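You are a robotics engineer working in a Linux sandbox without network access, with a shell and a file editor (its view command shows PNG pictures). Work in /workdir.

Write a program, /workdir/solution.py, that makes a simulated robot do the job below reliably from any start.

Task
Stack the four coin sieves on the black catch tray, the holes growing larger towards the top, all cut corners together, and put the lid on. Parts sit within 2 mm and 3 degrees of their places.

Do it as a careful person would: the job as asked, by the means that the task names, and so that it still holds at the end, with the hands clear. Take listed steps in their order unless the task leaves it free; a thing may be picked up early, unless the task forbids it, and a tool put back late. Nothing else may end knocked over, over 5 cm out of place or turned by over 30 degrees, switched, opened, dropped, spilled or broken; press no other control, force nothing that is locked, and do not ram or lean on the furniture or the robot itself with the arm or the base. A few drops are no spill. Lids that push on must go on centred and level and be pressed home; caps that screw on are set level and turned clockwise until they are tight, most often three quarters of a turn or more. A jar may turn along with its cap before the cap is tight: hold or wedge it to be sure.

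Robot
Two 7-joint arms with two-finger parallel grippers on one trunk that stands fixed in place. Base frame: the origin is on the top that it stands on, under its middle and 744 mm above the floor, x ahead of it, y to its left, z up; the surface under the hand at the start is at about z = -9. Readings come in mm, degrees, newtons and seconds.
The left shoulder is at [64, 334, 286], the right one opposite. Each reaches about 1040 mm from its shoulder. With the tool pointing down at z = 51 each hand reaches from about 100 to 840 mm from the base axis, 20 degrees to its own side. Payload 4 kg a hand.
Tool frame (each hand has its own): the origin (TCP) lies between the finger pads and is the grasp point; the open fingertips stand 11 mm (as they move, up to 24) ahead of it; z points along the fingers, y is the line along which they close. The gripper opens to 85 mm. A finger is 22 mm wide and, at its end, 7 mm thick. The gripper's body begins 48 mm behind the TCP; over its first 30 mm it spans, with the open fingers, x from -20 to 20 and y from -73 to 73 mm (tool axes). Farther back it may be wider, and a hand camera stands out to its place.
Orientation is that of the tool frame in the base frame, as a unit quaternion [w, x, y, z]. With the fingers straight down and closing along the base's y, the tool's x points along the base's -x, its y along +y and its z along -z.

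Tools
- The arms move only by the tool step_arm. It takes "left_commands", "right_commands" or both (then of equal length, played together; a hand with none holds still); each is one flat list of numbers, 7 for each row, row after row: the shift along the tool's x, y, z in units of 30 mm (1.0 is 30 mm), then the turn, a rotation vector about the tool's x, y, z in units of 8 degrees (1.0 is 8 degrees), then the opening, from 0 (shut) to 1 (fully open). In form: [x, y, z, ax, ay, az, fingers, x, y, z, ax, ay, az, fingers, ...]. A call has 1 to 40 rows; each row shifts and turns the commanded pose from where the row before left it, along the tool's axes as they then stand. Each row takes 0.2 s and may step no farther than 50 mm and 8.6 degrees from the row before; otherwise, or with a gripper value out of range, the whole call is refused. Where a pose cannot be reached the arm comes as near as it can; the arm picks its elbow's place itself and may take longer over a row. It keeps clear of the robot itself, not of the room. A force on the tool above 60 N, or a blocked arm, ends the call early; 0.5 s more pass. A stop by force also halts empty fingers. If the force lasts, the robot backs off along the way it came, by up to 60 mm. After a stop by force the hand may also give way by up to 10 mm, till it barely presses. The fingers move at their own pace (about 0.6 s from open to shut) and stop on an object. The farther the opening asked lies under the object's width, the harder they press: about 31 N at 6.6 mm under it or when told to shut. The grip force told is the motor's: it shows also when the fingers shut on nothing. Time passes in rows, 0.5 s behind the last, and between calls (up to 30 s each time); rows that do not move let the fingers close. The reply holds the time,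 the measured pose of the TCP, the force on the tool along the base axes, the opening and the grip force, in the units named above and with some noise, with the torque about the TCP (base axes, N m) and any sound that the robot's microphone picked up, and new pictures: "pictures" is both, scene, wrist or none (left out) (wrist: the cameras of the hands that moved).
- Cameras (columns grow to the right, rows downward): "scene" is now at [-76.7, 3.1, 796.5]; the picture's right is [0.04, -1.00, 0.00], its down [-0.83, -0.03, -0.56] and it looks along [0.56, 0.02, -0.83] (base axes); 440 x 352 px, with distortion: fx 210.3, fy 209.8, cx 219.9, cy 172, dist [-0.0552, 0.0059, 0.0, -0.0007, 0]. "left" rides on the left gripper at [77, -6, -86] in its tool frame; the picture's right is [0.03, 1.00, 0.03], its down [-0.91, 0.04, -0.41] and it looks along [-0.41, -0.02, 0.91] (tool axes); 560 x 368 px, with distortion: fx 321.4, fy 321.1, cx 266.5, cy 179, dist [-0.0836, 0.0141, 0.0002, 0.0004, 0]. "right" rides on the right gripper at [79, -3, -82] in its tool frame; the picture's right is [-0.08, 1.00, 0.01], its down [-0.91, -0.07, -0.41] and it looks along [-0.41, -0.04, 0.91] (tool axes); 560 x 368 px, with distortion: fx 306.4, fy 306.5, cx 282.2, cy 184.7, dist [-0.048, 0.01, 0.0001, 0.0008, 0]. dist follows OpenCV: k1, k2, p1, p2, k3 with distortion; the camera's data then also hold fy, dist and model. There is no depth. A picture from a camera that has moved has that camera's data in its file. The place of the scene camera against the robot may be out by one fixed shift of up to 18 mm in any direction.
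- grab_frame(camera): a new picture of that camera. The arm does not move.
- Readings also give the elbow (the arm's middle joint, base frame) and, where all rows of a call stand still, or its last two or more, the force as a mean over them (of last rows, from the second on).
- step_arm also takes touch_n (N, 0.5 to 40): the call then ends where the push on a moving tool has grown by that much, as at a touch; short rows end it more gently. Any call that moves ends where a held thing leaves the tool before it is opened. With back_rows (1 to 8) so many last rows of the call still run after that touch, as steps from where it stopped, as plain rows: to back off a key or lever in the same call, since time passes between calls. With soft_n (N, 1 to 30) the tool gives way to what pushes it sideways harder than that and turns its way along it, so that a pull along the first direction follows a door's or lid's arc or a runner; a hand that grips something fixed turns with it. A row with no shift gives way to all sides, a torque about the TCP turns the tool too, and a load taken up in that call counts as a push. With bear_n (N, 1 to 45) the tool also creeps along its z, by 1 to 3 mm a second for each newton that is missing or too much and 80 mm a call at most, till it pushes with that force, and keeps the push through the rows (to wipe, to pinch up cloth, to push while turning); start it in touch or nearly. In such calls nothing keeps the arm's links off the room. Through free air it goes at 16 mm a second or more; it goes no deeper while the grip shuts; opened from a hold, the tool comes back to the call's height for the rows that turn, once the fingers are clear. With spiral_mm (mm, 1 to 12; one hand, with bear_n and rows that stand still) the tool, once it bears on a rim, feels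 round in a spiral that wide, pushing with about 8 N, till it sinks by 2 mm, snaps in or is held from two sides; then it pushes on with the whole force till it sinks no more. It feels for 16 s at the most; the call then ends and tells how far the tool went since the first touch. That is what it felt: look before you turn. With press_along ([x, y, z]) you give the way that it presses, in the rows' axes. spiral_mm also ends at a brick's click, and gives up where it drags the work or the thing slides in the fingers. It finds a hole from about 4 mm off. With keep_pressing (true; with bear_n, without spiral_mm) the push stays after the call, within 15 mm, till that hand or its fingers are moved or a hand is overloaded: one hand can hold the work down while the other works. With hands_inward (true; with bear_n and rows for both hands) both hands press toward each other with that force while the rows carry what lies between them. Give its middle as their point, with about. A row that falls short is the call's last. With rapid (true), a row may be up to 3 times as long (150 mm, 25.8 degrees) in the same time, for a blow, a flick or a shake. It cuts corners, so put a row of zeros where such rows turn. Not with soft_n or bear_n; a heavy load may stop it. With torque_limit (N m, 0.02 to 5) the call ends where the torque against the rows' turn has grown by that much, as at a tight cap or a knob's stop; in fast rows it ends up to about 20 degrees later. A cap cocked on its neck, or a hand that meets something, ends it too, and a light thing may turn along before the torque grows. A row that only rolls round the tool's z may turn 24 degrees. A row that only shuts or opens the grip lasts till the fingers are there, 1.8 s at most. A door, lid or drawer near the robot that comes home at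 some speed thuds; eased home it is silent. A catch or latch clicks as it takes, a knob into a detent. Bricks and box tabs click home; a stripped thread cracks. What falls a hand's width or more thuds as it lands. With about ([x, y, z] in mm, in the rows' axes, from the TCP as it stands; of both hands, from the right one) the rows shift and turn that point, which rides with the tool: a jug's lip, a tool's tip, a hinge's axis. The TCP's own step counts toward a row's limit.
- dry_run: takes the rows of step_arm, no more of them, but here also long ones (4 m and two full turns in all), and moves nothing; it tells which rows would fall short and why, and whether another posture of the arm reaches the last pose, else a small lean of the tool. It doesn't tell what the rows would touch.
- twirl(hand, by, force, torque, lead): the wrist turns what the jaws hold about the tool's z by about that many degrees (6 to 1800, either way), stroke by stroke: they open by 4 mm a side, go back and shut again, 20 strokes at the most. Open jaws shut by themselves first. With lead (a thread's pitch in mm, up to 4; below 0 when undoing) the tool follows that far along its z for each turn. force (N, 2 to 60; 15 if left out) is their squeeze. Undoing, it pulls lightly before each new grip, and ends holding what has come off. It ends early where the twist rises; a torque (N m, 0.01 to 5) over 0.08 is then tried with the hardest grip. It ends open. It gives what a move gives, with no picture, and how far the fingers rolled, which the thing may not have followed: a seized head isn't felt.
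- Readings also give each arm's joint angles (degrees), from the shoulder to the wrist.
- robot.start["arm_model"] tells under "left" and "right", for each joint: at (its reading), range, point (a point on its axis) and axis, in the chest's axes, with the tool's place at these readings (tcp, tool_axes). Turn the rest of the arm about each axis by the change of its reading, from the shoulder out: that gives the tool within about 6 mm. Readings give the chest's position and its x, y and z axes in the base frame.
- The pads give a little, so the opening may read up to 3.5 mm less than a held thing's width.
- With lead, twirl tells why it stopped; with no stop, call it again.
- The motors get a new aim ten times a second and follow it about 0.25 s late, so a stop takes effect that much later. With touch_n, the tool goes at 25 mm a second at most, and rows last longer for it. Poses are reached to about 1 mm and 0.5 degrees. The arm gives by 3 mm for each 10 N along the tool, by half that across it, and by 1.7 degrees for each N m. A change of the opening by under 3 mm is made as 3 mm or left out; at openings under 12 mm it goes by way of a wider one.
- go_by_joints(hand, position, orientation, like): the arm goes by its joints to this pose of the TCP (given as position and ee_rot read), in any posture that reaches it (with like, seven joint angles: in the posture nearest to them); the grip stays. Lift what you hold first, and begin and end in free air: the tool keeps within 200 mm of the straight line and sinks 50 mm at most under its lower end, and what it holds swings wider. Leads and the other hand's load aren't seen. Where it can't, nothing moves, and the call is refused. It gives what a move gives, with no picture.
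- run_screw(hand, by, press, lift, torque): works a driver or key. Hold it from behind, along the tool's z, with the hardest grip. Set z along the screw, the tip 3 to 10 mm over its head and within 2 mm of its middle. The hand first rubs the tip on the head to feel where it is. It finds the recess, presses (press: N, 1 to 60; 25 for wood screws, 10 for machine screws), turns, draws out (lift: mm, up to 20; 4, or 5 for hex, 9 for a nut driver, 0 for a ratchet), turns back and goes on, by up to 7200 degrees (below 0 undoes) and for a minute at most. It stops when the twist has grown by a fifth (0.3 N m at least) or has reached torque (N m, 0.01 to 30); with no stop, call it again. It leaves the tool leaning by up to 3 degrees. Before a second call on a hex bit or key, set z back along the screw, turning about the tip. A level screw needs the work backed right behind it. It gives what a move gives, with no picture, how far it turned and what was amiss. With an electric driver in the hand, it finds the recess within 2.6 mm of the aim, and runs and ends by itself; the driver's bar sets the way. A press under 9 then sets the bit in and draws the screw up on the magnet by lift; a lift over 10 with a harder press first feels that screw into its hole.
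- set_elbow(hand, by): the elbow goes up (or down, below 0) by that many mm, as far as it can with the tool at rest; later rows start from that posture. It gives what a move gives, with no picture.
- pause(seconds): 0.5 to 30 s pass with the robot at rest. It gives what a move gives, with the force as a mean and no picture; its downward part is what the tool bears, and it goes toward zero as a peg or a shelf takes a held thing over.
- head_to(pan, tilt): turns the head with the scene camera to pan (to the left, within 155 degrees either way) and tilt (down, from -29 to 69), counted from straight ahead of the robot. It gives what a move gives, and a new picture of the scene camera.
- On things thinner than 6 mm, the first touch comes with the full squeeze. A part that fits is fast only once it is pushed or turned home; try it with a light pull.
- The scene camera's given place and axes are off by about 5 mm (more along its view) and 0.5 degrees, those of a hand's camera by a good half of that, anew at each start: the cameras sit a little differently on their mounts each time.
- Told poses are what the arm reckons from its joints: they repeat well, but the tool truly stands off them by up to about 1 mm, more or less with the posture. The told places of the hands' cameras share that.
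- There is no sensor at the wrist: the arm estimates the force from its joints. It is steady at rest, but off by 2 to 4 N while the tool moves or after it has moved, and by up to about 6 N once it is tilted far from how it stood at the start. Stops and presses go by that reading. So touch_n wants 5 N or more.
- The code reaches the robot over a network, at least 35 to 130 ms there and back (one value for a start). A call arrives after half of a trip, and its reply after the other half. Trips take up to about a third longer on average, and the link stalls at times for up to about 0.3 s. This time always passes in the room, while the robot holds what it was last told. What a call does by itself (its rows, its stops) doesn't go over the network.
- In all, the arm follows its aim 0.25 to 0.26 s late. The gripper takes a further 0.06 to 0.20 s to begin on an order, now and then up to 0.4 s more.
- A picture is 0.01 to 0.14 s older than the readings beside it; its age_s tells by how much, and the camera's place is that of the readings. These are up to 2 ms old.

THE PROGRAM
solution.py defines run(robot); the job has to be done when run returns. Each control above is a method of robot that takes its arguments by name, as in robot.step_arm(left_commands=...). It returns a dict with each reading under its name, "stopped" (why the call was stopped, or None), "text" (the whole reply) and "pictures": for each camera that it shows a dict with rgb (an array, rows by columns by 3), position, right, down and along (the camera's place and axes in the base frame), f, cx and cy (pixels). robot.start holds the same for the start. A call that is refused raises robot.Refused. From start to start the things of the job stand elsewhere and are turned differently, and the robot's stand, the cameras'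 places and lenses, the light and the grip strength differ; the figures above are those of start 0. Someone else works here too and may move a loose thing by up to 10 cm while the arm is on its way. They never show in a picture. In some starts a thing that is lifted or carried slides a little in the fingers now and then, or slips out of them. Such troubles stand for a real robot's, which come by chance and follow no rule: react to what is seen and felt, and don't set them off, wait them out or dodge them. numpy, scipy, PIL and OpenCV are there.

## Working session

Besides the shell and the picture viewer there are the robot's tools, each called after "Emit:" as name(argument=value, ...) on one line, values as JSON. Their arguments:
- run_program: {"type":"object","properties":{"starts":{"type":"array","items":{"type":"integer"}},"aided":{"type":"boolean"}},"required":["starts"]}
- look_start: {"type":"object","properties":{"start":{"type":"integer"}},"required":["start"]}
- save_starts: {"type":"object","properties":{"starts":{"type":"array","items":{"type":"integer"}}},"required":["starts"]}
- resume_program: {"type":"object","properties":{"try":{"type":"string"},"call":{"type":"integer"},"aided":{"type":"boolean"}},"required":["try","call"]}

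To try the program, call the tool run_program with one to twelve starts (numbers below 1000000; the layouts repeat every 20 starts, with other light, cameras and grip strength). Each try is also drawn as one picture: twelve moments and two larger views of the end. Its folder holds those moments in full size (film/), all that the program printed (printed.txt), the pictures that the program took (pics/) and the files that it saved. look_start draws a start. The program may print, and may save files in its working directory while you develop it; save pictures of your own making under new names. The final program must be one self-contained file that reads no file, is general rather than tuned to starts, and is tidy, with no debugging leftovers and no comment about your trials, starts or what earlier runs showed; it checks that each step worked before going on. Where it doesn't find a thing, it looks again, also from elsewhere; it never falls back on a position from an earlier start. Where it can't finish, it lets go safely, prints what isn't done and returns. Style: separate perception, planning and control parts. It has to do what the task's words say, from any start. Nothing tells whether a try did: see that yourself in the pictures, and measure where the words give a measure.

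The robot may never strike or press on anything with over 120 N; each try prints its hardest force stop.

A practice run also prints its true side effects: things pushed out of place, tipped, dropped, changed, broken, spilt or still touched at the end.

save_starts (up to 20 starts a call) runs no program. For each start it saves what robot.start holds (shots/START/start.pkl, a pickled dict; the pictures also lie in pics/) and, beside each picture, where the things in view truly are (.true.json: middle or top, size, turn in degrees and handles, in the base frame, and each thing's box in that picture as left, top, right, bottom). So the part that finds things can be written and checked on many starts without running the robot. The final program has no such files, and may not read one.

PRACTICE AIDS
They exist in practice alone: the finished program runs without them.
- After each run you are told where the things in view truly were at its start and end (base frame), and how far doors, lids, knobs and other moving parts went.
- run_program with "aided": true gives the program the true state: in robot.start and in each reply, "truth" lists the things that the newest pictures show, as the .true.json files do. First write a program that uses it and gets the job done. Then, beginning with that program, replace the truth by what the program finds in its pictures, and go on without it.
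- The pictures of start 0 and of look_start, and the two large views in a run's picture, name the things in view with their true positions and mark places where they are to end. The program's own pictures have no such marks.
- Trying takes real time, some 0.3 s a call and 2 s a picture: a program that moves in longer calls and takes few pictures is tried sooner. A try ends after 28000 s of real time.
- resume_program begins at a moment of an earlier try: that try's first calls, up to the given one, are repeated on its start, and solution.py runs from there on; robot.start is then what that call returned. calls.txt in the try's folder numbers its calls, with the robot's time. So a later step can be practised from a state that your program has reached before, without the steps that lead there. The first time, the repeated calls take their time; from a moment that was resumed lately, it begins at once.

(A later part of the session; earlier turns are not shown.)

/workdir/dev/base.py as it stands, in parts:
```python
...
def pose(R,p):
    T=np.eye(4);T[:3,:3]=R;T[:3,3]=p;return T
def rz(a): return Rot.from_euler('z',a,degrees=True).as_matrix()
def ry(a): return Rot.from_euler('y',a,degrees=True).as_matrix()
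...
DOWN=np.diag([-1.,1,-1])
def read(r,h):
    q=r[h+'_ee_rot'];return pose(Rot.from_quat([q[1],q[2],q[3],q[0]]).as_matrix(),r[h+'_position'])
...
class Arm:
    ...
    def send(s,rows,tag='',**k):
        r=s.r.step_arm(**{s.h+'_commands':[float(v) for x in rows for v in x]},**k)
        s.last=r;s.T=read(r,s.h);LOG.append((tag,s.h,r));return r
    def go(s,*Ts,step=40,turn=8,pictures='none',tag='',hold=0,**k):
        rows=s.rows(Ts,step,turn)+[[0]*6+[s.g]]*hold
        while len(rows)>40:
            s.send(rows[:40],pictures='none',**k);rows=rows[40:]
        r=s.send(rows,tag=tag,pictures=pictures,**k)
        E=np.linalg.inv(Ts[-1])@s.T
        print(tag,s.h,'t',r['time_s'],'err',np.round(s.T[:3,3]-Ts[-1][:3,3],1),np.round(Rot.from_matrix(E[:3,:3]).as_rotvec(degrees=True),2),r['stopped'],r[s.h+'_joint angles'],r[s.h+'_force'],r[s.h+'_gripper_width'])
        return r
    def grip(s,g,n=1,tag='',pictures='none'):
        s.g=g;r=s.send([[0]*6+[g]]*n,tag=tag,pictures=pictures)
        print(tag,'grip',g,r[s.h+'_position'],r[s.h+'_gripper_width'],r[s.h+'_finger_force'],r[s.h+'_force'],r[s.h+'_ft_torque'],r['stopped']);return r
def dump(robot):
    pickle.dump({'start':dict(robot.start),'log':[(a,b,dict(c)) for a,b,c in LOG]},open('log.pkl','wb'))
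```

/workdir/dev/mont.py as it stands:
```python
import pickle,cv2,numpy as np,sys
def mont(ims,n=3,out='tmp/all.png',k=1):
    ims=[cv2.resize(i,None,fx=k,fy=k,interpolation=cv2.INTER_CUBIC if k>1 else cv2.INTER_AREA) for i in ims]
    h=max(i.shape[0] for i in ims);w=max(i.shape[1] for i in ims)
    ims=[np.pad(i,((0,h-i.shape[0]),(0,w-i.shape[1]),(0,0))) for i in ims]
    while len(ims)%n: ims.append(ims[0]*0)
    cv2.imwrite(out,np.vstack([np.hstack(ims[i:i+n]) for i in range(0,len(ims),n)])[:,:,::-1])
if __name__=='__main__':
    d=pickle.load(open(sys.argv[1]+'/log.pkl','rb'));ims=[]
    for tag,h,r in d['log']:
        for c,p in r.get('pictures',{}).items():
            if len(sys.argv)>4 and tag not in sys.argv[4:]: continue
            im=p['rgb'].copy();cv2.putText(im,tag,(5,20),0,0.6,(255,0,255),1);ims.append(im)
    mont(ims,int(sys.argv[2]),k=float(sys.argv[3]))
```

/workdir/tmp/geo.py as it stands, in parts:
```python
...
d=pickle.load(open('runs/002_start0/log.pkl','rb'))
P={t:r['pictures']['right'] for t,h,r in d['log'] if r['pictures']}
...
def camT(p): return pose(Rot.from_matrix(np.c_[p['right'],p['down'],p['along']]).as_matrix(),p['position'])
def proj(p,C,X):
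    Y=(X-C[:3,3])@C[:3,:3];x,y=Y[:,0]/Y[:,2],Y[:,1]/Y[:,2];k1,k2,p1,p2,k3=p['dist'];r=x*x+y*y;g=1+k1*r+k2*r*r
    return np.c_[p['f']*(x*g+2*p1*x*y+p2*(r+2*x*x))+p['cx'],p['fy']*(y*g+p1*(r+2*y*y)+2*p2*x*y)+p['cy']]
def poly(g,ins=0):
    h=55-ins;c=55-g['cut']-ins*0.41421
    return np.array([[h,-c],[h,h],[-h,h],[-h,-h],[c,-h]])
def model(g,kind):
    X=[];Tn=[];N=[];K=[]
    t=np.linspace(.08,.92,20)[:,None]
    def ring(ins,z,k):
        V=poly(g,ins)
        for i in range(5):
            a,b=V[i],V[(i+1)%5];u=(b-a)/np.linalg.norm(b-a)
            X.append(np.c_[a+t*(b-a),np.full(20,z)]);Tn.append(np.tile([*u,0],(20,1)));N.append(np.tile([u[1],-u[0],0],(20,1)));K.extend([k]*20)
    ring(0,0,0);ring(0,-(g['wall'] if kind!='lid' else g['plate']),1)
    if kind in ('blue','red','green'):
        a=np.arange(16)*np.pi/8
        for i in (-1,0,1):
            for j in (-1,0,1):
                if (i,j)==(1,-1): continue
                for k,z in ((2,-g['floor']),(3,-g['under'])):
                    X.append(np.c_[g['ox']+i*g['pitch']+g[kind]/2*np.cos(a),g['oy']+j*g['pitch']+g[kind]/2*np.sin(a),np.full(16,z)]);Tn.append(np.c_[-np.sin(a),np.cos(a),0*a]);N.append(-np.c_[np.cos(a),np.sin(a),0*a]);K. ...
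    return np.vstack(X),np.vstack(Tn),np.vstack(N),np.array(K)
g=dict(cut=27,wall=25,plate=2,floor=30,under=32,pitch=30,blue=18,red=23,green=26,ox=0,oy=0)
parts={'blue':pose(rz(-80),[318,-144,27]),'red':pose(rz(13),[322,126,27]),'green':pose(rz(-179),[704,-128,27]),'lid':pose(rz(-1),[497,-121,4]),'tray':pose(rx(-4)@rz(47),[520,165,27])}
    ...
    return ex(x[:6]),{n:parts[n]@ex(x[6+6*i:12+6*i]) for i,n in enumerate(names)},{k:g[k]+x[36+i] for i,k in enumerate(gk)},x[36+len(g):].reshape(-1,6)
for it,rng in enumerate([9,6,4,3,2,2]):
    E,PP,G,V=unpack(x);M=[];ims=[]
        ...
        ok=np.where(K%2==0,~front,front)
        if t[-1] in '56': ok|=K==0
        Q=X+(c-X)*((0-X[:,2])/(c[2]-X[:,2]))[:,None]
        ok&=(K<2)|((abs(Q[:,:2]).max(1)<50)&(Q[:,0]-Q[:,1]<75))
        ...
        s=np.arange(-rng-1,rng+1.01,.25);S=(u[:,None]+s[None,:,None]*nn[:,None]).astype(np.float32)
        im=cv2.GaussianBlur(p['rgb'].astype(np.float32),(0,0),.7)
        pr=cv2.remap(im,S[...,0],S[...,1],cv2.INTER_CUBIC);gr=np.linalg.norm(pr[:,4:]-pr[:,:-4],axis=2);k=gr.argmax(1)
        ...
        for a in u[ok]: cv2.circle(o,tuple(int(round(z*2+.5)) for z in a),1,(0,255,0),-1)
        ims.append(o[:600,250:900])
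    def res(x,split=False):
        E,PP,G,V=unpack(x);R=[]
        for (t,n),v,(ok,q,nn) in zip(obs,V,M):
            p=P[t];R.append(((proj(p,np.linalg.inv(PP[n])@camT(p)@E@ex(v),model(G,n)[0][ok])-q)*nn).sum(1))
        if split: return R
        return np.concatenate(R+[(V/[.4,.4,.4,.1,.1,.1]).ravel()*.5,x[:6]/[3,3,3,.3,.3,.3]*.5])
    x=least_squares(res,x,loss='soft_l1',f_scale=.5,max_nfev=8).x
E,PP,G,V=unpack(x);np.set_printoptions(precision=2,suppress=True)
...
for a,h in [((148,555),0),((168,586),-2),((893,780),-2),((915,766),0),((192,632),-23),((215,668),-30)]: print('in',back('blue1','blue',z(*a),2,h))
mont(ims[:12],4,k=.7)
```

View /workdir/tmp/all.png

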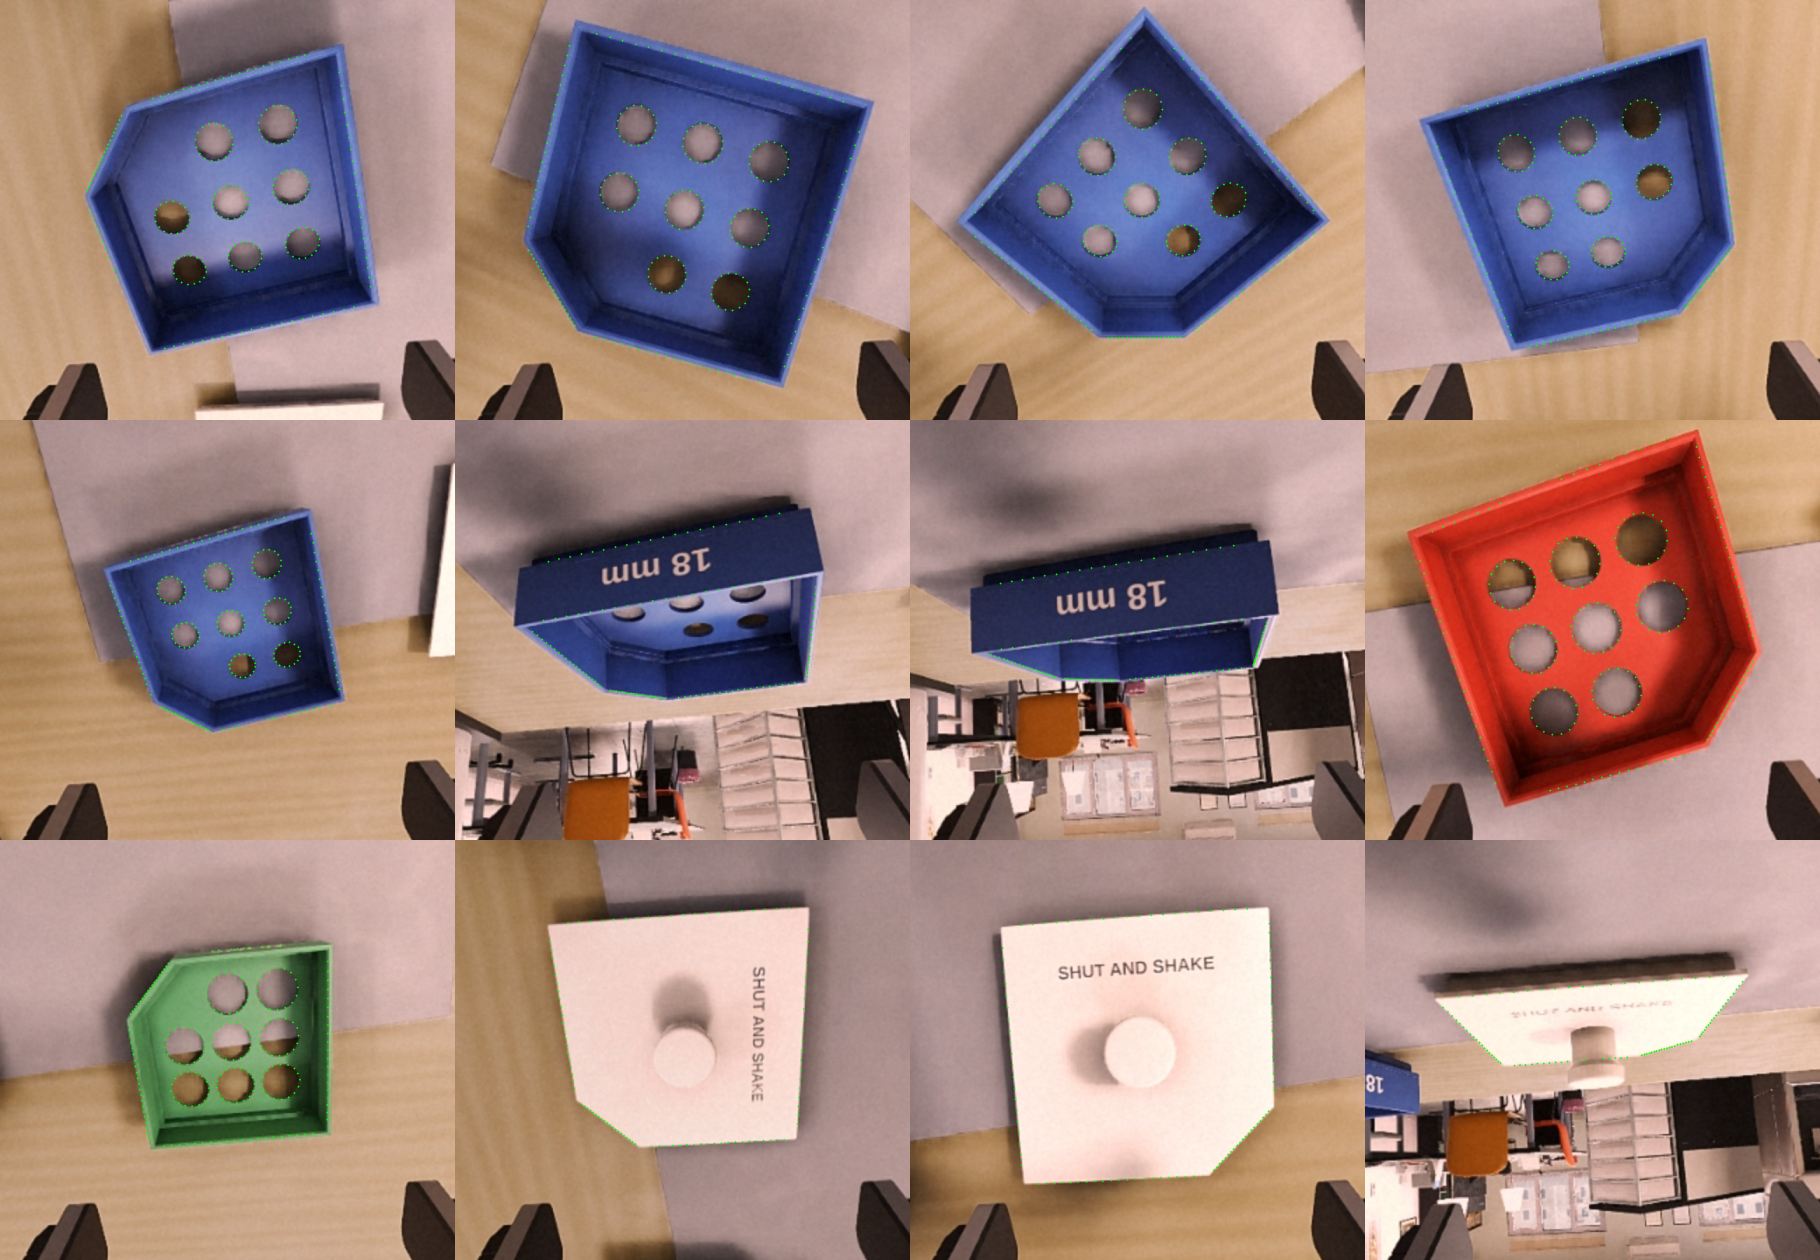

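```bash
cd /workdir; sed -i 's/pitch=30,blue=18,red=23,green=26,ox=0,oy=0/pitch=29,blue=17.5,red=22.5,green=25.5,ox=0,oy=0/; s/enumerate(\[9,6,4,3,2,2\])/enumerate([14,8,4,6,3,2,2])/; s/        if t\[-1\] in .56.: ok&=K<2/        if t[-1] in "56" or it<3: ok\&=K<2/' tmp/geo.py; export OMP_NUM_THREADS=1; time python3 tmp/geo.py
```

```text
[ 2.58  0.77 -2.99  0.12  0.16 -0.15] {'cut': 28.93, 'wall': 27.47, 'plate': 0.01, 'floor': 30.63, 'under': 31.68, 'pitch': 30.14, 'blue': 17.4, 'red': 22.16, 'green': 25.13, 'ox': -1.18, 'oy': 1.05}
[[-0.28 -0.58  0.32  0.05 -0.28 -0.03]
 [ 0.01  0.07  0.8  -0.51  0.02  0.02]
 [-1.29 -0.26  0.3  -0.05  0.77  0.19]
 [ 1.38 -1.58 -1.05  0.05  0.13 -0.02]
 [ 0.25  0.72 -0.41 -0.06  0.12  0.03]
 [-0.12  1.43 -2.67  0.58 -0.12 -0.29]
 [-0.17 -0.12 -6.7   0.5  -0.02 -0.13]
 [ 0.    0.    0.   -0.    0.   -0.  ]
 [-0.    0.    0.    0.   -0.    0.  ]
 [ 0.46  0.26  0.16 -0.01  0.11  0.04]
 [ 0.04 -0.11  0.19  0.02 -0.04 -0.02]
 [-0.26  0.22  0.25 -0.07 -0.04  0.04]
 [-0.07  0.12  0.13 -0.05 -0.    0.04]
 [-0.02 -0.12 -5.03 -0.05 -0.05 -0.04]
 [ 0.37 -0.06  0.48  0.07 -0.03  0.01]]
blue [ 317.88 -147.43   23.08] [-79.56   0.55  -0.06]
red [318.58 126.34  25.69] [13.7  -6.4  -1.91]
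green [ 703.13 -127.75   22.35] [-179.04   -0.76    1.19]
lid [ 496.13 -120.34    4.35] [-0.97  0.26 -0.16]
tray [519.7  165.55  27.17] [47.62  2.87 -2.67]
[('blue0', 0.27), ('blue1', 0.32), ('blue2', 0.32), ('blue3', 0.28), ('blue4', 0.27), ('blue5', 0.28), ('blue6', 0.28), ('red1', 0.66), ('green4', 0.23), ('lid0', 0.05), ('lid1', 0.15), ('sorter6', 0.06), ('green6', 0.05), ('tray0', 0.42), ('tray1', 0.26)]
foot [-51.3   54.85 -33.16]
foot [-51.3   54.87 -29.64]
foot [-51.3   54.02 -34.39]
foot [-51.3  -56.17 -33.01]
foot [-51.3  -56.38 -29.58]
foot [-51.3  -54.69 -33.98]
wall [-55.    58.57 -27.41]
wall [-55.    58.58  -0.48]
wall [-55.   -60.08 -27.31]
wall [-55.   -59.45  -0.04]
knob [-10.15   0.     1.35]
knob [10.46  0.    1.62]
knob [-10.43   0.    11.73]
knob [10.16  0.   12.36]
knob [-13.    0.   17.7]
knob [13.48  0.   18.57]
knob [-13.15   0.    23.05]
knob [13.43  0.   23.74]
lidfoot [51.98 51.3  -8.38]
lidfoot [51.88 51.3  -4.22]
lidfoot [ 50.52  51.3  -10.13]
lidfoot [54.89 55.   -1.68]
lidfoot [54.82 55.   -0.11]
in [-57.79 -54.91   0.  ]
in [-55.01 -51.77  -2.  ]
in [-55.78  55.23  -2.  ]
in [-57.83  56.98   0.  ]
in [-55.32 -53.16 -23.  ]
in [-52.49 -50.05 -30.  ]
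real	1m5.765s
user	1m4.813s
sys	0m0.247s
```

```bash
cd /workdir; python3 - <<'EOF'
import re
s=open('tmp/geo.py').read()
s=s.replace("def poly(g,ins=0):\n    h=55-ins;c=55-g['cut']-ins*0.41421","def poly(g,ins=0):\n    h=55-ins;c=55-g['cut']-ins*0.41421")
s=s.replace("ring(0,0,0);ring(0,-(g['wall'] if kind!='lid' else g['plate']),1)","ring(g['il'] if kind=='lid' else g['it'],0,0);ring(g['il'] if kind=='lid' else g['ib'],-(g['wall'] if kind!='lid' else g['plate']),1)")
s=s.replace("ox=0,oy=0","ox=0,oy=0,il=0,it=-2,ib=-2").replace("[14,8,4,6,3,2,2]","[14,10,6,6,4,3,2]")
open('tmp/geo.py','w').write(s)
EOF
export OMP_NUM_THREADS=1; time python3 tmp/geo.py
```

```text
[ 2.86  0.76 -1.35  0.06  0.11 -0.1 ] {'cut': 28.62, 'wall': 26.46, 'plate': -0.0, 'floor': 29.12, 'under': 30.26, 'pitch': 29.3, 'blue': 16.92, 'red': 21.49, 'green': 24.53, 'ox': -1.26, 'oy': 0.87, 'il': 0.27, 'it': 1.57, 'ib': 1.4}
[[-0.08 -0.28  0.41 -0.01 -0.14 -0.  ]
 [ 0.08 -0.18  0.38 -0.26  0.01 -0.01]
 [-1.45  0.03  0.26 -0.05  0.65  0.18]
 [ 0.38 -0.77 -0.65 -0.    0.15  0.01]
 [ 0.2   0.31  0.8  -0.11  0.08  0.01]
 [-0.05  2.43 -0.51  0.27 -0.13 -0.2 ]
 [-0.04  1.   -3.38  0.13  0.02 -0.15]
 [ 0.    0.   -0.   -0.    0.   -0.  ]
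 [ 0.    0.   -0.   -0.    0.    0.  ]
 [ 0.17  0.17 -0.11  0.    0.02  0.03]
 [ 0.17 -0.01 -0.2  -0.   -0.   -0.  ]
 [-0.18 -0.11  0.16  0.03 -0.02  0.03]
 [-0.14 -0.19  0.08  0.03 -0.01  0.04]
 [-0.13  0.02 -3.65 -0.1  -0.04 -0.13]
 [ 0.17 -0.18  0.73  0.09 -0.06  0.07]]
blue [ 317.81 -146.41   26.2 ] [-79.57   0.18  -0.07]
red [321.57 124.11  26.18] [13.25 -2.63  2.75]
green [ 703.27 -127.58   27.78] [-179.09   -1.2    -0.76]
lid [ 496.43 -120.83    3.93] [-1.04  0.27 -0.08]
tray [519.61 165.36  29.63] [47.49  3.14 -2.5 ]
[('blue0', 0.26), ('blue1', 0.39), ('blue2', 0.33), ('blue3', 0.24), ('blue4', 0.28), ('blue5', 0.31), ('blue6', 0.34), ('red1', 0.54), ('green4', 0.28), ('lid0', 0.12), ('lid1', 0.11), ('sorter6', 0.06), ('green6', 0.05), ('tray0', 0.57), ('tray1', 0.15)]
foot [-51.3  53.1 -31.4]
foot [-51.3   53.12 -28.02]
foot [-51.3   52.3  -32.57]
foot [-51.3  -53.36 -31.17]
foot [-51.3  -53.55 -27.88]
foot [-51.3  -51.94 -32.1 ]
wall [-55.    56.65 -25.82]
wall [-55.    56.69  -0.04]
wall [-55.   -57.   -25.64]
wall [-55.   -56.38   0.48]
knob [-10.13   0.     1.37]
knob [10.38  0.    1.65]
knob [-10.42   0.    11.7 ]
knob [10.08  0.   12.34]
knob [-12.98   0.    17.63]
knob [13.38  0.   18.52]
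knob [-13.13   0.    22.96]
knob [13.32  0.   23.66]
lidfoot [51.58 51.3  -8.2 ]
lidfoot [51.48 51.3  -4.08]
lidfoot [50.14 51.3  -9.95]
lidfoot [54.46 55.   -1.55]
lidfoot [54.38 55.    0.02]
in [-56.22 -53.69   0.  ]
in [-53.52 -50.64  -2.  ]
in [-54.2   53.84  -2.  ]
in [-56.17  55.54   0.  ]
in [-54.16 -52.18 -23.  ]
in [-51.49 -49.17 -30.  ]
real	1m6.055s
user	1m5.886s
sys	0m0.163s
```

```bash
cd /workdir; sed -n '1,11p' tmp/geo.py > tmp/rect.py; cat >> tmp/rect.py <<'EOF'
parts={'blue':pose(rz(-79.6),[318,-144,27]),'red':pose(rz(13),[322,126,27]),'lid':pose(rz(-1),[497,-121,4])}
ims=[]
for t,n in [('blue0','blue'),('blue1','blue'),('blue2','blue'),('blue3','blue'),('red1','red'),('lid1','lid')]:
    a=(np.arange(600)-300)/4;X,Y=np.meshgrid(a,-a);p=P[t]
    u=proj(p,np.linalg.inv(parts[n])@camT(p),np.c_[X.ravel(),Y.ravel(),0*X.ravel()]).astype(np.float32).reshape(600,600,2)
    im=cv2.remap(p['rgb'],u[...,0],u[...,1],cv2.INTER_CUBIC);cv2.rectangle(im,(80,80),(520,520),(0,255,0),1);ims.append(im)
    r=[r for tt,h,r in d['log'] if tt==t][0]
    print(t,p['age_s'],(np.linalg.inv(read(r,'right'))@camT(p)).round(4)[:3].tolist())
mont(ims,3)
EOF
python3 tmp/rect.py
```

```text
blue0 0.033 [[-0.0833, -0.9117, -0.4022, 79.5336], [0.9965, -0.0733, -0.0402, -4.6], [0.0071, -0.4042, 0.9147, -83.2592]]
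blue1 0.039 [[-0.0844, -0.911, -0.4038, 79.7474], [0.9964, -0.0737, -0.0421, -4.6977], [0.0086, -0.4059, 0.9139, -83.1081]]
blue2 0.023 [[-0.0852, -0.9093, -0.4074, 79.8299], [0.9963, -0.0739, -0.0432, -4.5656], [0.0092, -0.4096, 0.9122, -83.0878]]
blue3 0.039 [[-0.0848, -0.9094, -0.4072, 79.6616], [0.9964, -0.0739, -0.0425, -4.3216], [0.0085, -0.4093, 0.9123, -82.9595]]
red1 0.017 [[-0.0851, -0.9105, -0.4046, 79.7083], [0.9963, -0.0737, -0.0436, -4.7268], [0.0099, -0.4068, 0.9135, -82.9172]]
lid1 0.033 [[-0.084, -0.9107, -0.4044, 79.7935], [0.9964, -0.0721, -0.0445, -4.5502], [0.0114, -0.4067, 0.9135, -82.9025]]
```

View /workdir/tmp/all.png

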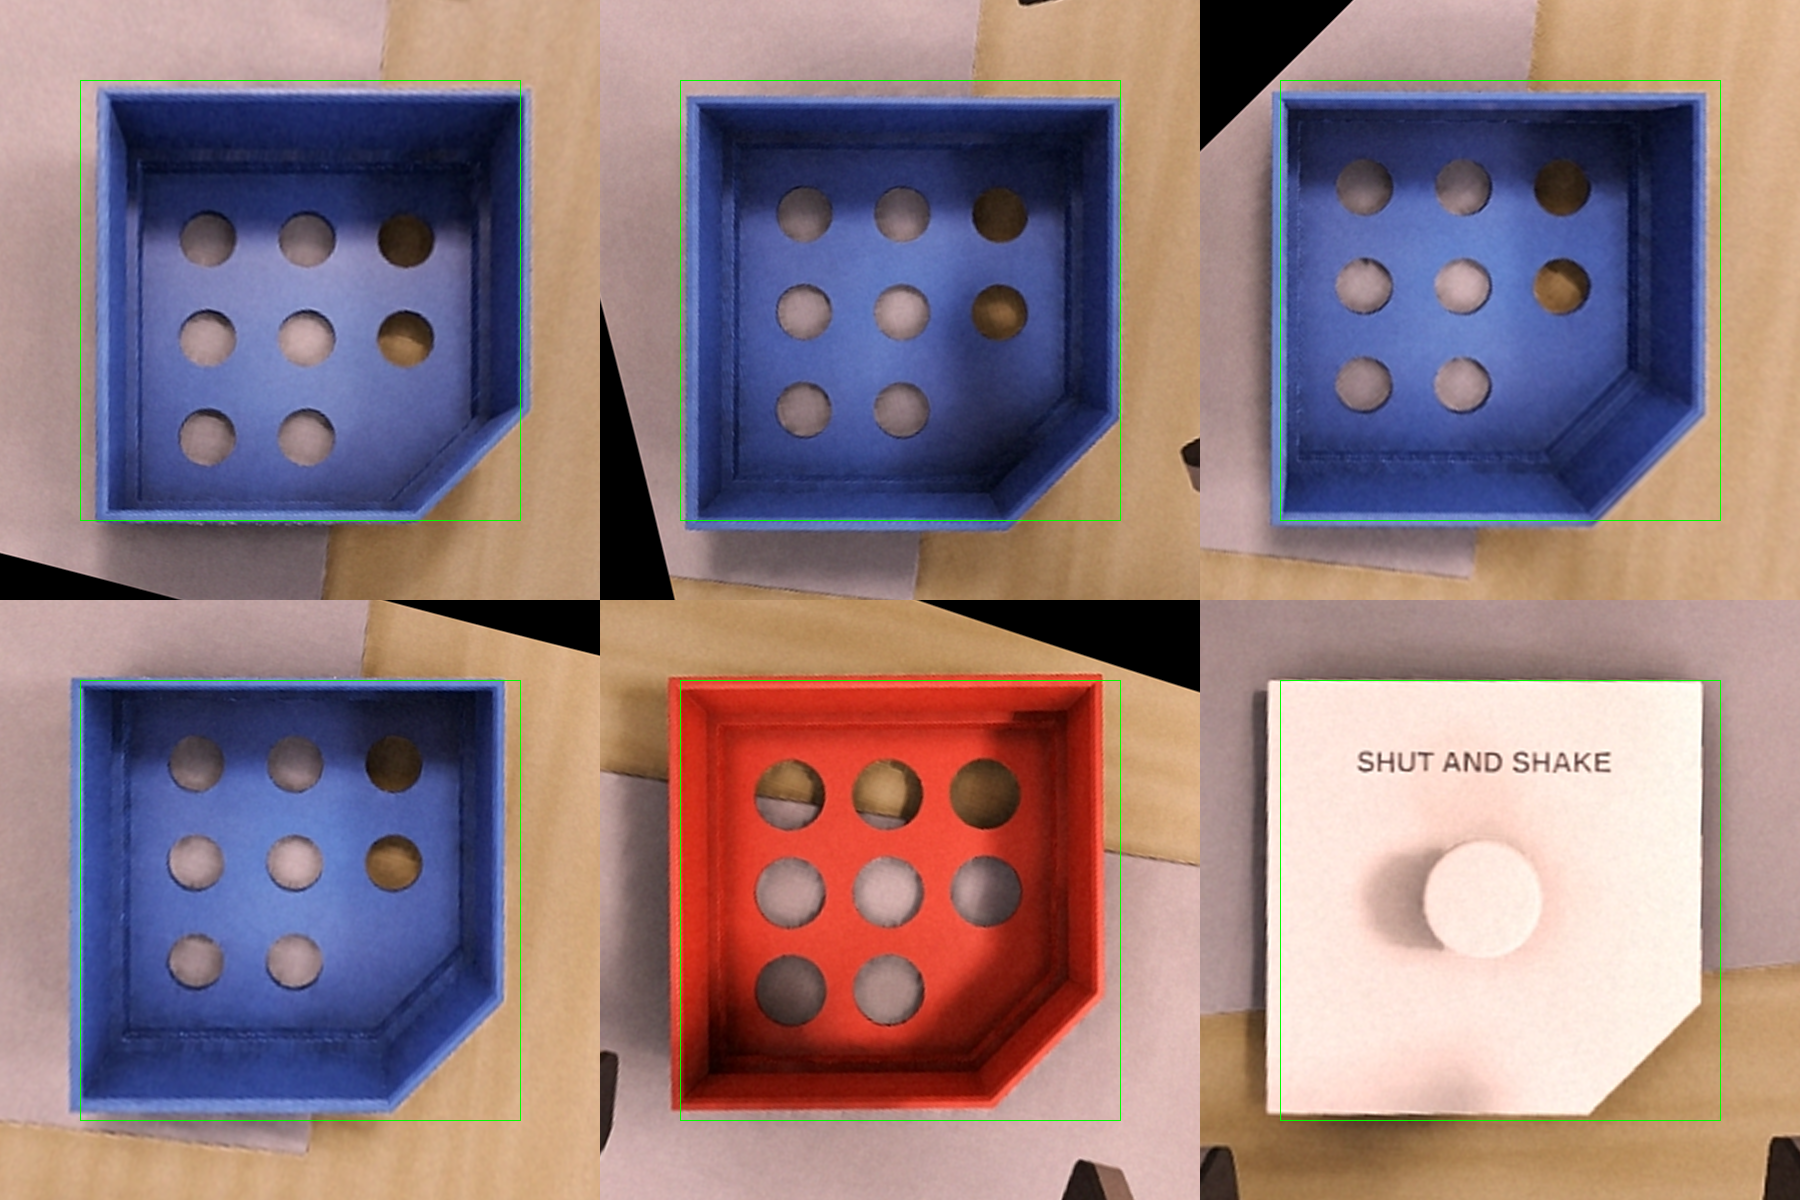

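```bash
cd /workdir; python3 - <<'EOF'
s=open('tmp/geo.py').read()
s=s.replace("    x=least_squares(res,x,loss='soft_l1',f_scale=.5,max_nfev=8).x","""    r0=res(x);J=np.stack([(res(x+1e-4*e)-r0)/1e-4 for e in np.eye(len(x))],1);dx=x*0;npri=6*len(obs)+6
    for k in range(12):
        r=r0+J@dx;w=1/(1+(r/max(.4,rng*.6**k))**2);w[-npri:]=1
        dx=-np.linalg.solve((J.T*w)@J+np.eye(len(x))*1e-2,(J.T*w)@r0)
    x=x+dx""").replace("il=0,it=-2,ib=-2","il=0,it=0,ib=0").replace(".ravel()*.5,",".ravel()*2,")
s=s.replace("if t[-1] in '56': ok|=K==0","if t[-1] in '56': ok|=K==0\n        if n=='lid': ok=K==0")
open('tmp/geo.py','w').write(s)
EOF
export OMP_NUM_THREADS=1; time python3 tmp/geo.py
```

```text
[ 3.01 -0.03 -1.94 -0.09  0.09 -0.12] {'cut': 28.45, 'wall': 25.6, 'plate': 2.0, 'floor': 28.76, 'under': 28.94, 'pitch': 29.48, 'blue': 16.96, 'red': 21.54, 'green': 24.47, 'ox': -1.47, 'oy': 0.62, 'il': 0.12, 'it': 1.14, 'ib': 0.8}
[[ 0.12 -0.19  0.01  0.04  0.03 -0.  ]
 [ 0.06  0.03  0.08 -0.01  0.01  0.  ]
 [ 0.03 -0.05  0.06  0.01  0.01  0.  ]
 [ 0.03 -0.1  -0.12  0.03  0.    0.  ]
 [ 0.05  0.   -0.   -0.    0.01  0.  ]
 [-0.11  0.39  0.05 -0.08 -0.03 -0.01]
 [-0.01 -0.18 -0.08  0.04 -0.   -0.  ]
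 [ 0.    0.   -0.   -0.    0.   -0.  ]
 [ 0.    0.   -0.   -0.    0.   -0.  ]
 [ 0.13  0.16  0.01 -0.04  0.03  0.01]
 [ 0.04  0.12 -0.04 -0.02  0.01 -0.  ]
 [-0.13 -0.01  0.03  0.01 -0.03 -0.01]
 [-0.07 -0.08  0.    0.01 -0.01  0.01]
 [-0.12  0.05 -0.08 -0.01 -0.03 -0.  ]
 [-0.01 -0.14  0.08  0.02 -0.    0.  ]]
blue [ 317.67 -145.58   25.33] [-79.58   0.13  -0.02]
red [319.12 127.59  26.31] [13.32 -6.45 -3.6 ]
green [ 703.32 -127.63   26.49] [-179.07   -1.38   -0.36]
lid [ 496.35 -120.71    3.79] [-1.02  0.25 -0.19]
tray [521.41 164.79  28.39] [46.96  4.72  2.15]
[('blue0', 0.25), ('blue1', 0.25), ('blue2', 0.23), ('blue3', 0.26), ('blue4', 0.23), ('blue5', 0.43), ('blue6', 0.61), ('red1', 0.45), ('green4', 0.22), ('lid0', 0.07), ('lid1', 0.08), ('sorter6', 0.22), ('green6', 0.02), ('tray0', 0.41), ('tray1', 0.57)]
foot [-51.3   52.32 -30.47]
foot [-51.3   52.34 -27.18]
foot [-51.3   51.54 -31.62]
foot [-51.3  -51.64 -30.35]
foot [-51.3  -51.84 -27.14]
foot [-51.3  -50.25 -31.25]
wall [-55.    55.78 -25.01]
wall [-55.    55.82   0.1 ]
wall [-55.   -55.16 -24.93]
wall [-55.   -54.62   0.54]
knob [-10.     0.     1.41]
knob [10.56  0.    1.67]
knob [-10.28   0.    11.76]
knob [10.27  0.   12.38]
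knob [-12.84   0.    17.71]
knob [13.59  0.   18.57]
knob [-12.98   0.    23.06]
knob [13.54  0.   23.72]
lidfoot [51.93 51.3  -8.36]
lidfoot [51.83 51.3  -4.22]
lidfoot [ 50.48  51.3  -10.1 ]
lidfoot [54.83 55.   -1.7 ]
lidfoot [54.76 55.   -0.13]
in [-56.95 -54.55   0.  ]
in [-54.21 -51.45  -2.  ]
in [-54.84  54.2   -2.  ]
in [-56.84  55.93   0.  ]
in [-54.83 -52.97 -23.  ]
in [-52.13 -49.92 -30.  ]
real	0m9.521s
user	0m9.486s
sys	0m0.088s
```

```bash
cd /workdir; grep -n "enumerate(\[\|K<2" tmp/geo.py; python3 - <<'EOF'
s=open('tmp/geo.py').read()
import re
s=re.sub(r"enumerate\(\[[0-9,]*\]\)","enumerate([14])",s).replace("        ims.append(o[:600,250:900])","        for a in q[ok]: cv2.circle(o,tuple(int(round(z*2+.5)) for z in a),2,(255,0,255),-1)\n        ims.append(o[:600,250:900])").replace("mont(ims[:12],4,k=.7)","mont([ims[1],ims[7]],2,k=1)").replace("print(","(")
exec(s)
EOF
```

```text
39:for it,rng in enumerate([14,10,6,6,4,3,2]):
48:        ok&=(K<2)|((abs(Q[:,:2]).max(1)<50)&(Q[:,0]-Q[:,1]<75))
49:        if t[-1] in "56" or it<3: ok&=K<2
```

View /workdir/tmp/all.png

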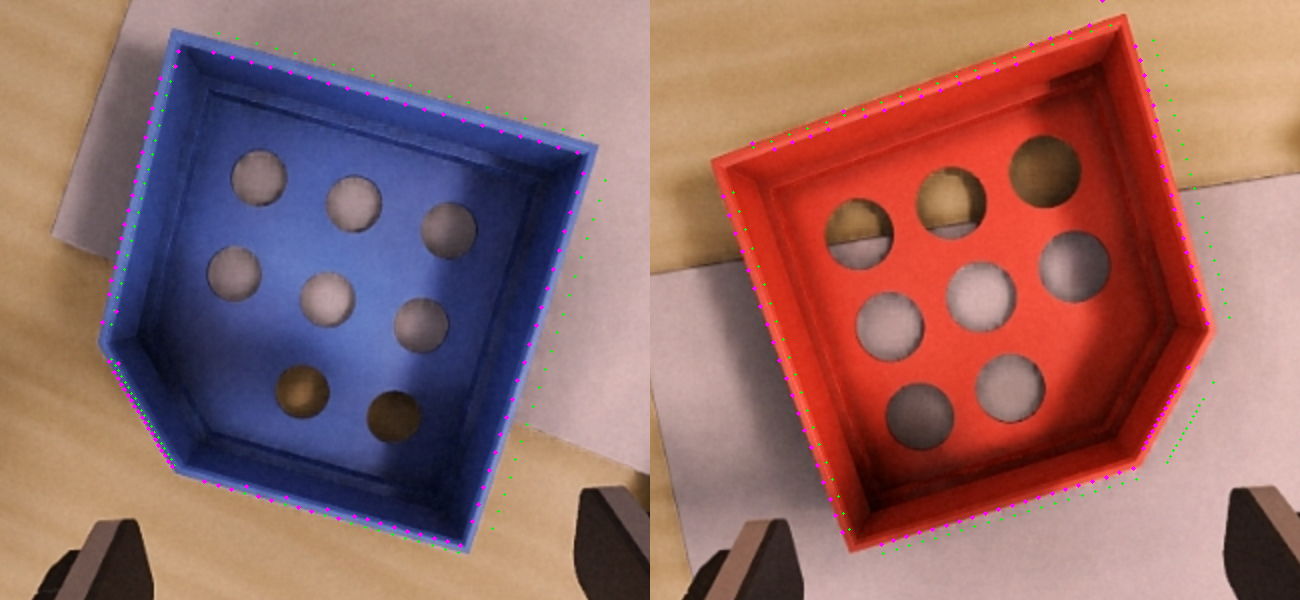

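```bash
cd /workdir; python3 - <<'EOF'
s=open('tmp/geo.py').read()
s=s.replace("im=cv2.GaussianBlur(p['rgb'].astype(np.float32),(0,0),.7)","im=cv2.GaussianBlur(cv2.cvtColor(p['rgb'],cv2.COLOR_RGB2YCrCb).astype(np.float32)*np.float32([1,4,4] if it<4 else [1,2,2]),(0,0),.7)")
open('tmp/geo.py','w').write(s)
EOF
export OMP_NUM_THREADS=1; time python3 tmp/geo.py
```

```text
[ 3.45 -0.46 -2.05 -0.3  -0.04  0.08] {'cut': 28.45, 'wall': 30.98, 'plate': 2.0, 'floor': 28.35, 'under': 30.12, 'pitch': 29.32, 'blue': 16.87, 'red': 21.53, 'green': 24.86, 'ox': 0.05, 'oy': 0.11, 'il': 0.15, 'it': -0.01, 'ib': 2.9}
[[ 0.05 -0.1  -0.02  0.02  0.01  0.  ]
 [-0.03 -0.01  0.    0.01 -0.01 -0.  ]
 [ 0.1   0.    0.06 -0.    0.02  0.  ]
 [ 0.05 -0.08 -0.01  0.02  0.01 -0.  ]
 [ 0.06 -0.05 -0.01  0.02  0.01  0.  ]
 [-0.07  0.05 -0.1  -0.03 -0.01  0.  ]
 [ 0.    0.05  0.03 -0.01 -0.   -0.  ]
 [-0.    0.   -0.   -0.    0.   -0.  ]
 [ 0.   -0.    0.    0.    0.    0.  ]
 [ 0.06  0.09 -0.   -0.02  0.01  0.  ]
 [ 0.07  0.02 -0.07 -0.    0.01  0.  ]
 [-0.12 -0.05  0.02  0.01 -0.02 -0.01]
 [-0.04 -0.03  0.03  0.01 -0.01  0.01]
 [-0.02  0.15 -0.09 -0.03 -0.01 -0.  ]
 [-0.1  -0.04  0.15  0.01 -0.02 -0.  ]]
blue [ 318.02 -144.     26.59] [-79.86   0.04  -0.14]
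red [321.66 126.94  26.72] [13.35  0.27 -0.68]
green [ 702.64 -129.45   23.72] [-178.91    2.31   -0.07]
lid [ 496.46 -120.77    4.01] [-1.25  0.14 -0.37]
tray [519.75 165.05  26.07] [47.39  3.17 -1.65]
[('blue0', 0.3), ('blue1', 0.19), ('blue2', 0.24), ('blue3', 0.23), ('blue4', 0.18), ('blue5', 0.25), ('blue6', 0.48), ('red1', 0.09), ('green4', 0.3), ('lid0', 0.03), ('lid1', 0.01), ('sorter6', 0.02), ('green6', 0.03), ('tray0', 0.31), ('tray1', 0.24)]
foot [-51.3  51.5 -30.2]
foot [-51.3   51.51 -26.95]
foot [-51.3   50.74 -31.33]
foot [-51.3  -51.16 -30.4 ]
foot [-51.3  -51.37 -27.25]
foot [-51.3  -49.78 -31.3 ]
wall [-55.    54.89 -24.79]
wall [-55.    54.84   0.02]
wall [-55.   -54.63 -25.07]
wall [-55.   -54.26   0.05]
knob [-10.02   0.     1.45]
knob [10.55  0.    1.72]
knob [-10.31   0.    11.8 ]
knob [10.25  0.   12.43]
knob [-12.87   0.    17.75]
knob [13.56  0.   18.62]
knob [-13.02   0.    23.09]
knob [13.5   0.   23.78]
lidfoot [51.9  51.3  -8.31]
lidfoot [51.79 51.3  -4.17]
lidfoot [ 50.44  51.3  -10.06]
lidfoot [54.79 55.   -1.65]
lidfoot [54.72 55.   -0.08]
in [-54.89 -54.76   0.  ]
in [-52.18 -51.69  -2.  ]
in [-52.99  53.14  -2.  ]
in [-54.97  54.84   0.  ]
in [-52.8  -53.22 -23.  ]
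in [-50.11 -50.2  -30.  ]
real	0m9.748s
user	0m9.769s
sys	0m0.060s
```

```bash
cd /workdir; cat > dev/p2.py <<'EOF'
def run(robot):
    try: main(robot)
    finally: dump(robot)
def tr(x,y,z): return pose(np.eye(3),[x,y,z])
def main(robot):
    a=Arm(robot,'right');l=Arm(robot,'left')
    l.go(pose(rz(90)@DOWN,[400,480,300]),tag='park')
    def view(c,yaw,tilt,dist,tag):
        R=rz(yaw)@DOWN@ry(tilt)
        cam=np.array([79,-3,-82.]);al=np.array([-0.3,0,0.954])
        return a.go(pose(R,np.array(c)-R@(cam+al*dist)),pictures='wrist',tag=tag,hold=1)
    B=pose(rz(-79.86),[318,-144,26.7]);Rd=pose(rz(13.3),[321.8,126.5,26.7])
    # hold the -x wall; tool y along part x
    G=pose(rz(-90)@DOWN,[-53.5,0,6])
    a.g=26/85
    a.go(pose(rz(-90)@DOWN,[400,-100,200]),B@tr(0,0,35)@G,pictures='wrist',tag='pre',hold=1)
    for i in range(3): a.go(B@tr(0,0,35)@G,tag='again')
    for i in range(2): a.grip(a.g,tag='still')
    a.go(B@G,step=10,touch_n=8,tag='down',pictures='wrist')
    a.grip(0,tag='shut',pictures='wrist')
    a.go(B@tr(0,0,70)@G,step=20,tag='lift',pictures='wrist',hold=2)
    S=Rd@tr(0,0,25)
    a.go(S@tr(0,0,45)@G@tr(-25,30,0),S@tr(0,0,20)@G@tr(-25,30,0),tag='hover',pictures='both',hold=2)
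    a.go(S@tr(0,0,12)@G,step=15,tag='over')
    a.go(S@tr(0,0,12)@G,tag='over2',pictures='wrist',hold=2)
    for z in [8,5,2,0,-1,-2,-3]:
        r=a.send([[0,0,(a.z0-z)/30 if hasattr(a,'z0') else 4/30,0,0,0,0]]+[[0]*7]*2,tag='z%d'%z,pictures='wrist' if z==-3 else 'none');a.z0=z
        print(z,r['right_position'],r['right_ee_rot'],r['right_force'],r['right_ft_torque'],r['stopped'])
    print(r['text'])
    a.grip(26/85,tag='open',pictures='wrist')
    a.go(tr(0,0,60)@a.T,step=20,tag='up')
    view(S[:3,3],-90,0,200,'check')
    view(S[:3,3]-[0,0,20],-160,-58,220,'side')
    view([520,164,11],-160,0,260,'t')
    view([520,164,11],-250,0,230,'tray')
    view([520,164,11],-290,-50,220,'trayside')
EOF
cat dev/base.py dev/p2.py > solution.py
```

```text
(no output)
```

Emit:
run_program(starts=[0], aided=true)

```text
start 0: the program ran to its end; ended at 43 s after 27 calls; force stops 0; side effects: none; picture: runs/003_start0/film.png
truly, at the start (base frame, mm): catch tray middle [520.0, 164.0, 11.0], turned 47.0 degrees; blue coin sieve middle [318.0, -144.0, 11.0], turned -80.0 degrees; yellow coin sieve middle [688.0, 126.0, 11.0], turned 1.0 degrees; red coin sieve middle [322.0, 126.0, 11.0], turned 13.0 degrees; green coin sieve middle [704.0, -128.0, 11.0], turned -179.0 degrees; sorter lid middle [497.0, -121.0, 12.0], turned -1.0 degrees; grey desk pad middle [525.0, 9.0, -7.0], turned -176.0 degrees
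truly, at the end (base frame, mm): catch tray middle [520.0, 164.0, 11.0], turned 47.0 degrees; blue coin sieve middle [322.0, 127.0, 36.0], turned 13.0 degrees; yellow coin sieve middle [688.0, 126.0, 11.0], turned 1.0 degrees; red coin sieve middle [322.0, 127.0, 11.0], turned 13.0 degrees; green coin sieve middle [704.0, -128.0, 11.0], turned -179.0 degrees; sorter lid middle [497.0, -121.0, 12.0], turned -1.0 degrees; grey desk pad middle [525.0, 10.0, -7.0], turned -176.0 degrees
 41.6, -14.9, 95.6, 13.8, 44.3, 27.4] [-0.4, -0.9, -0.5] 2.9
8 [269.7, 113.7, 65.7] [-0.003, 0.619, 0.785, 0.002] [0.8, 0.4, -2.2] [-0.11, 0.21, 0.09] None
5 [269.8, 114.0, 62.5] [-0.003, 0.619, 0.785, 0.002] [1.2, 1.4, -1.6] [-0.2, 0.29, 0.06] None
2 [269.8, 114.2, 59.5] [-0.003, 0.619, 0.785, 0.002] [0.6, 0.2, -1.1] [-0.07, 0.1, 0.21] None
0 [269.8, 114.0, 58.0] [-0.002, 0.619, 0.785, 0.002] [-0.2, 0.3, -0.7] [-0.21, -0.03, 0.2] None
-1 [269.8, 114.1, 57.8] [-0.001, 0.619, 0.785, 0.001] [-0.5, 0.3, 0.6] [-0.28, -0.06, 0.2] None
-2 [269.8, 114.2, 57.7] [-0.001, 0.619, 0.785, 0.001] [-0.7, -0.1, 2.7] [-0.34, -0.05, 0.2] None
-3 [269.7, 114.2, 57.7] [0.0, 0.619, 0.785, 0.001] [0.1, -0.6, 4.6] [-0.36, -0.07, 0.2] None
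time_s: 31.2
left_position: [398.9, 480.7, 299.4]
left_ee_rot: [0.0, -0.705, 0.71, -0.001]
left_force: [0.8, -0.4, 0.4]
left_mean force: [0.83, -0.43, 0.44]
left_ft_torque: [0.09, 0.11, -0.05]
left_gripper_width: 85.1
left_finger_force: 0.1
left_joint angles: [22.4, 63.4, 126.6, 98.9, -54.0, 117.4, -175.2]
left_elbow: [416.1, 200.0, 468.9]
right_position: [269.7, 114.2, 57.7]
right_ee_rot: [0.0, 0.619, 0.785, 0.001]
right_force: [0.1, -0.6, 4.6]
right_mean force: [0.06, -0.69, 4.6]
right_ft_torque: [-0.36, -0.07, 0.2]
right_gripper_width: 2.9
right_finger_force: 25.4
right_joint angles: [56.4, 42.7, -13.0, 95.8, 13.0, 42.8, 27.8]
right_elbow: [221.9, -97.0, 595.9]
right joints allow a turn about the tool's z of: [260.0, -190.0]
chest position: [0.0, -0.0, 285.8]
chest axes: [[1.0, 0.0, 0.0001], [0.0, 1.0, 0.0], [-0.0001, 0.0, 1.0]]
head pan, tilt: [2.2, 55.8]
open grip 0.3058823529411765 [269.7, 114.0, 57.6] 26.0 0.0 [-0.6, 0.0, -1.8] [-0.07, -0.07, 0.18] None
up right t 33.8 err [-0.5 -0.1 -2.9] [-0. -0.  0.] None [55.3, 37.3, -14.8, 93.2, 11.6, 50.9, 29.0] [-0.1, 0.3, -1.2] 26.0
check right t 35.0 err [ 0.1 -0.9  0.1] [0.16 0.16 0.32] None [51.1, 35.7, -12.1, 85.6, 7.8, 59.5, 24.8] [0.9, -0.3, -0.1] 26.0
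side right t 35.7 err [-90.  -49.4  47.6] [-33.5   48.35 -60.92] None [51.5, 37.9, -11.3, 81.8, 7.2, 63.5, 23.2] [0.8, -0.8, -2.4] 26.0
t right t 36.5 err [-188.7  -50.9  -18.5] [  0.22  -2.67 -66.18] None [51.5, 38.1, -11.1, 81.3, 7.0, 63.8, 22.6] [0.8, 0.1, -0.8] 26.0
tray right t 37.3 err [-182.5  -62.5   10.4] [  -2.28   -2.7  -156.32] None [51.5, 38.1, -11.1, 81.3, 7.0, 63.8, 22.6] [0.8, 0.1, -0.8] 26.0
trayside right t 42.9 err [-0.  -0.9 -0.2] [ 0.15 -0.22  0.17] None [68.7, 60.9, 63.9, 118.9, 59.1, -80.1, 127.4] [0.9, 0.3, -1.4] 26.0
```

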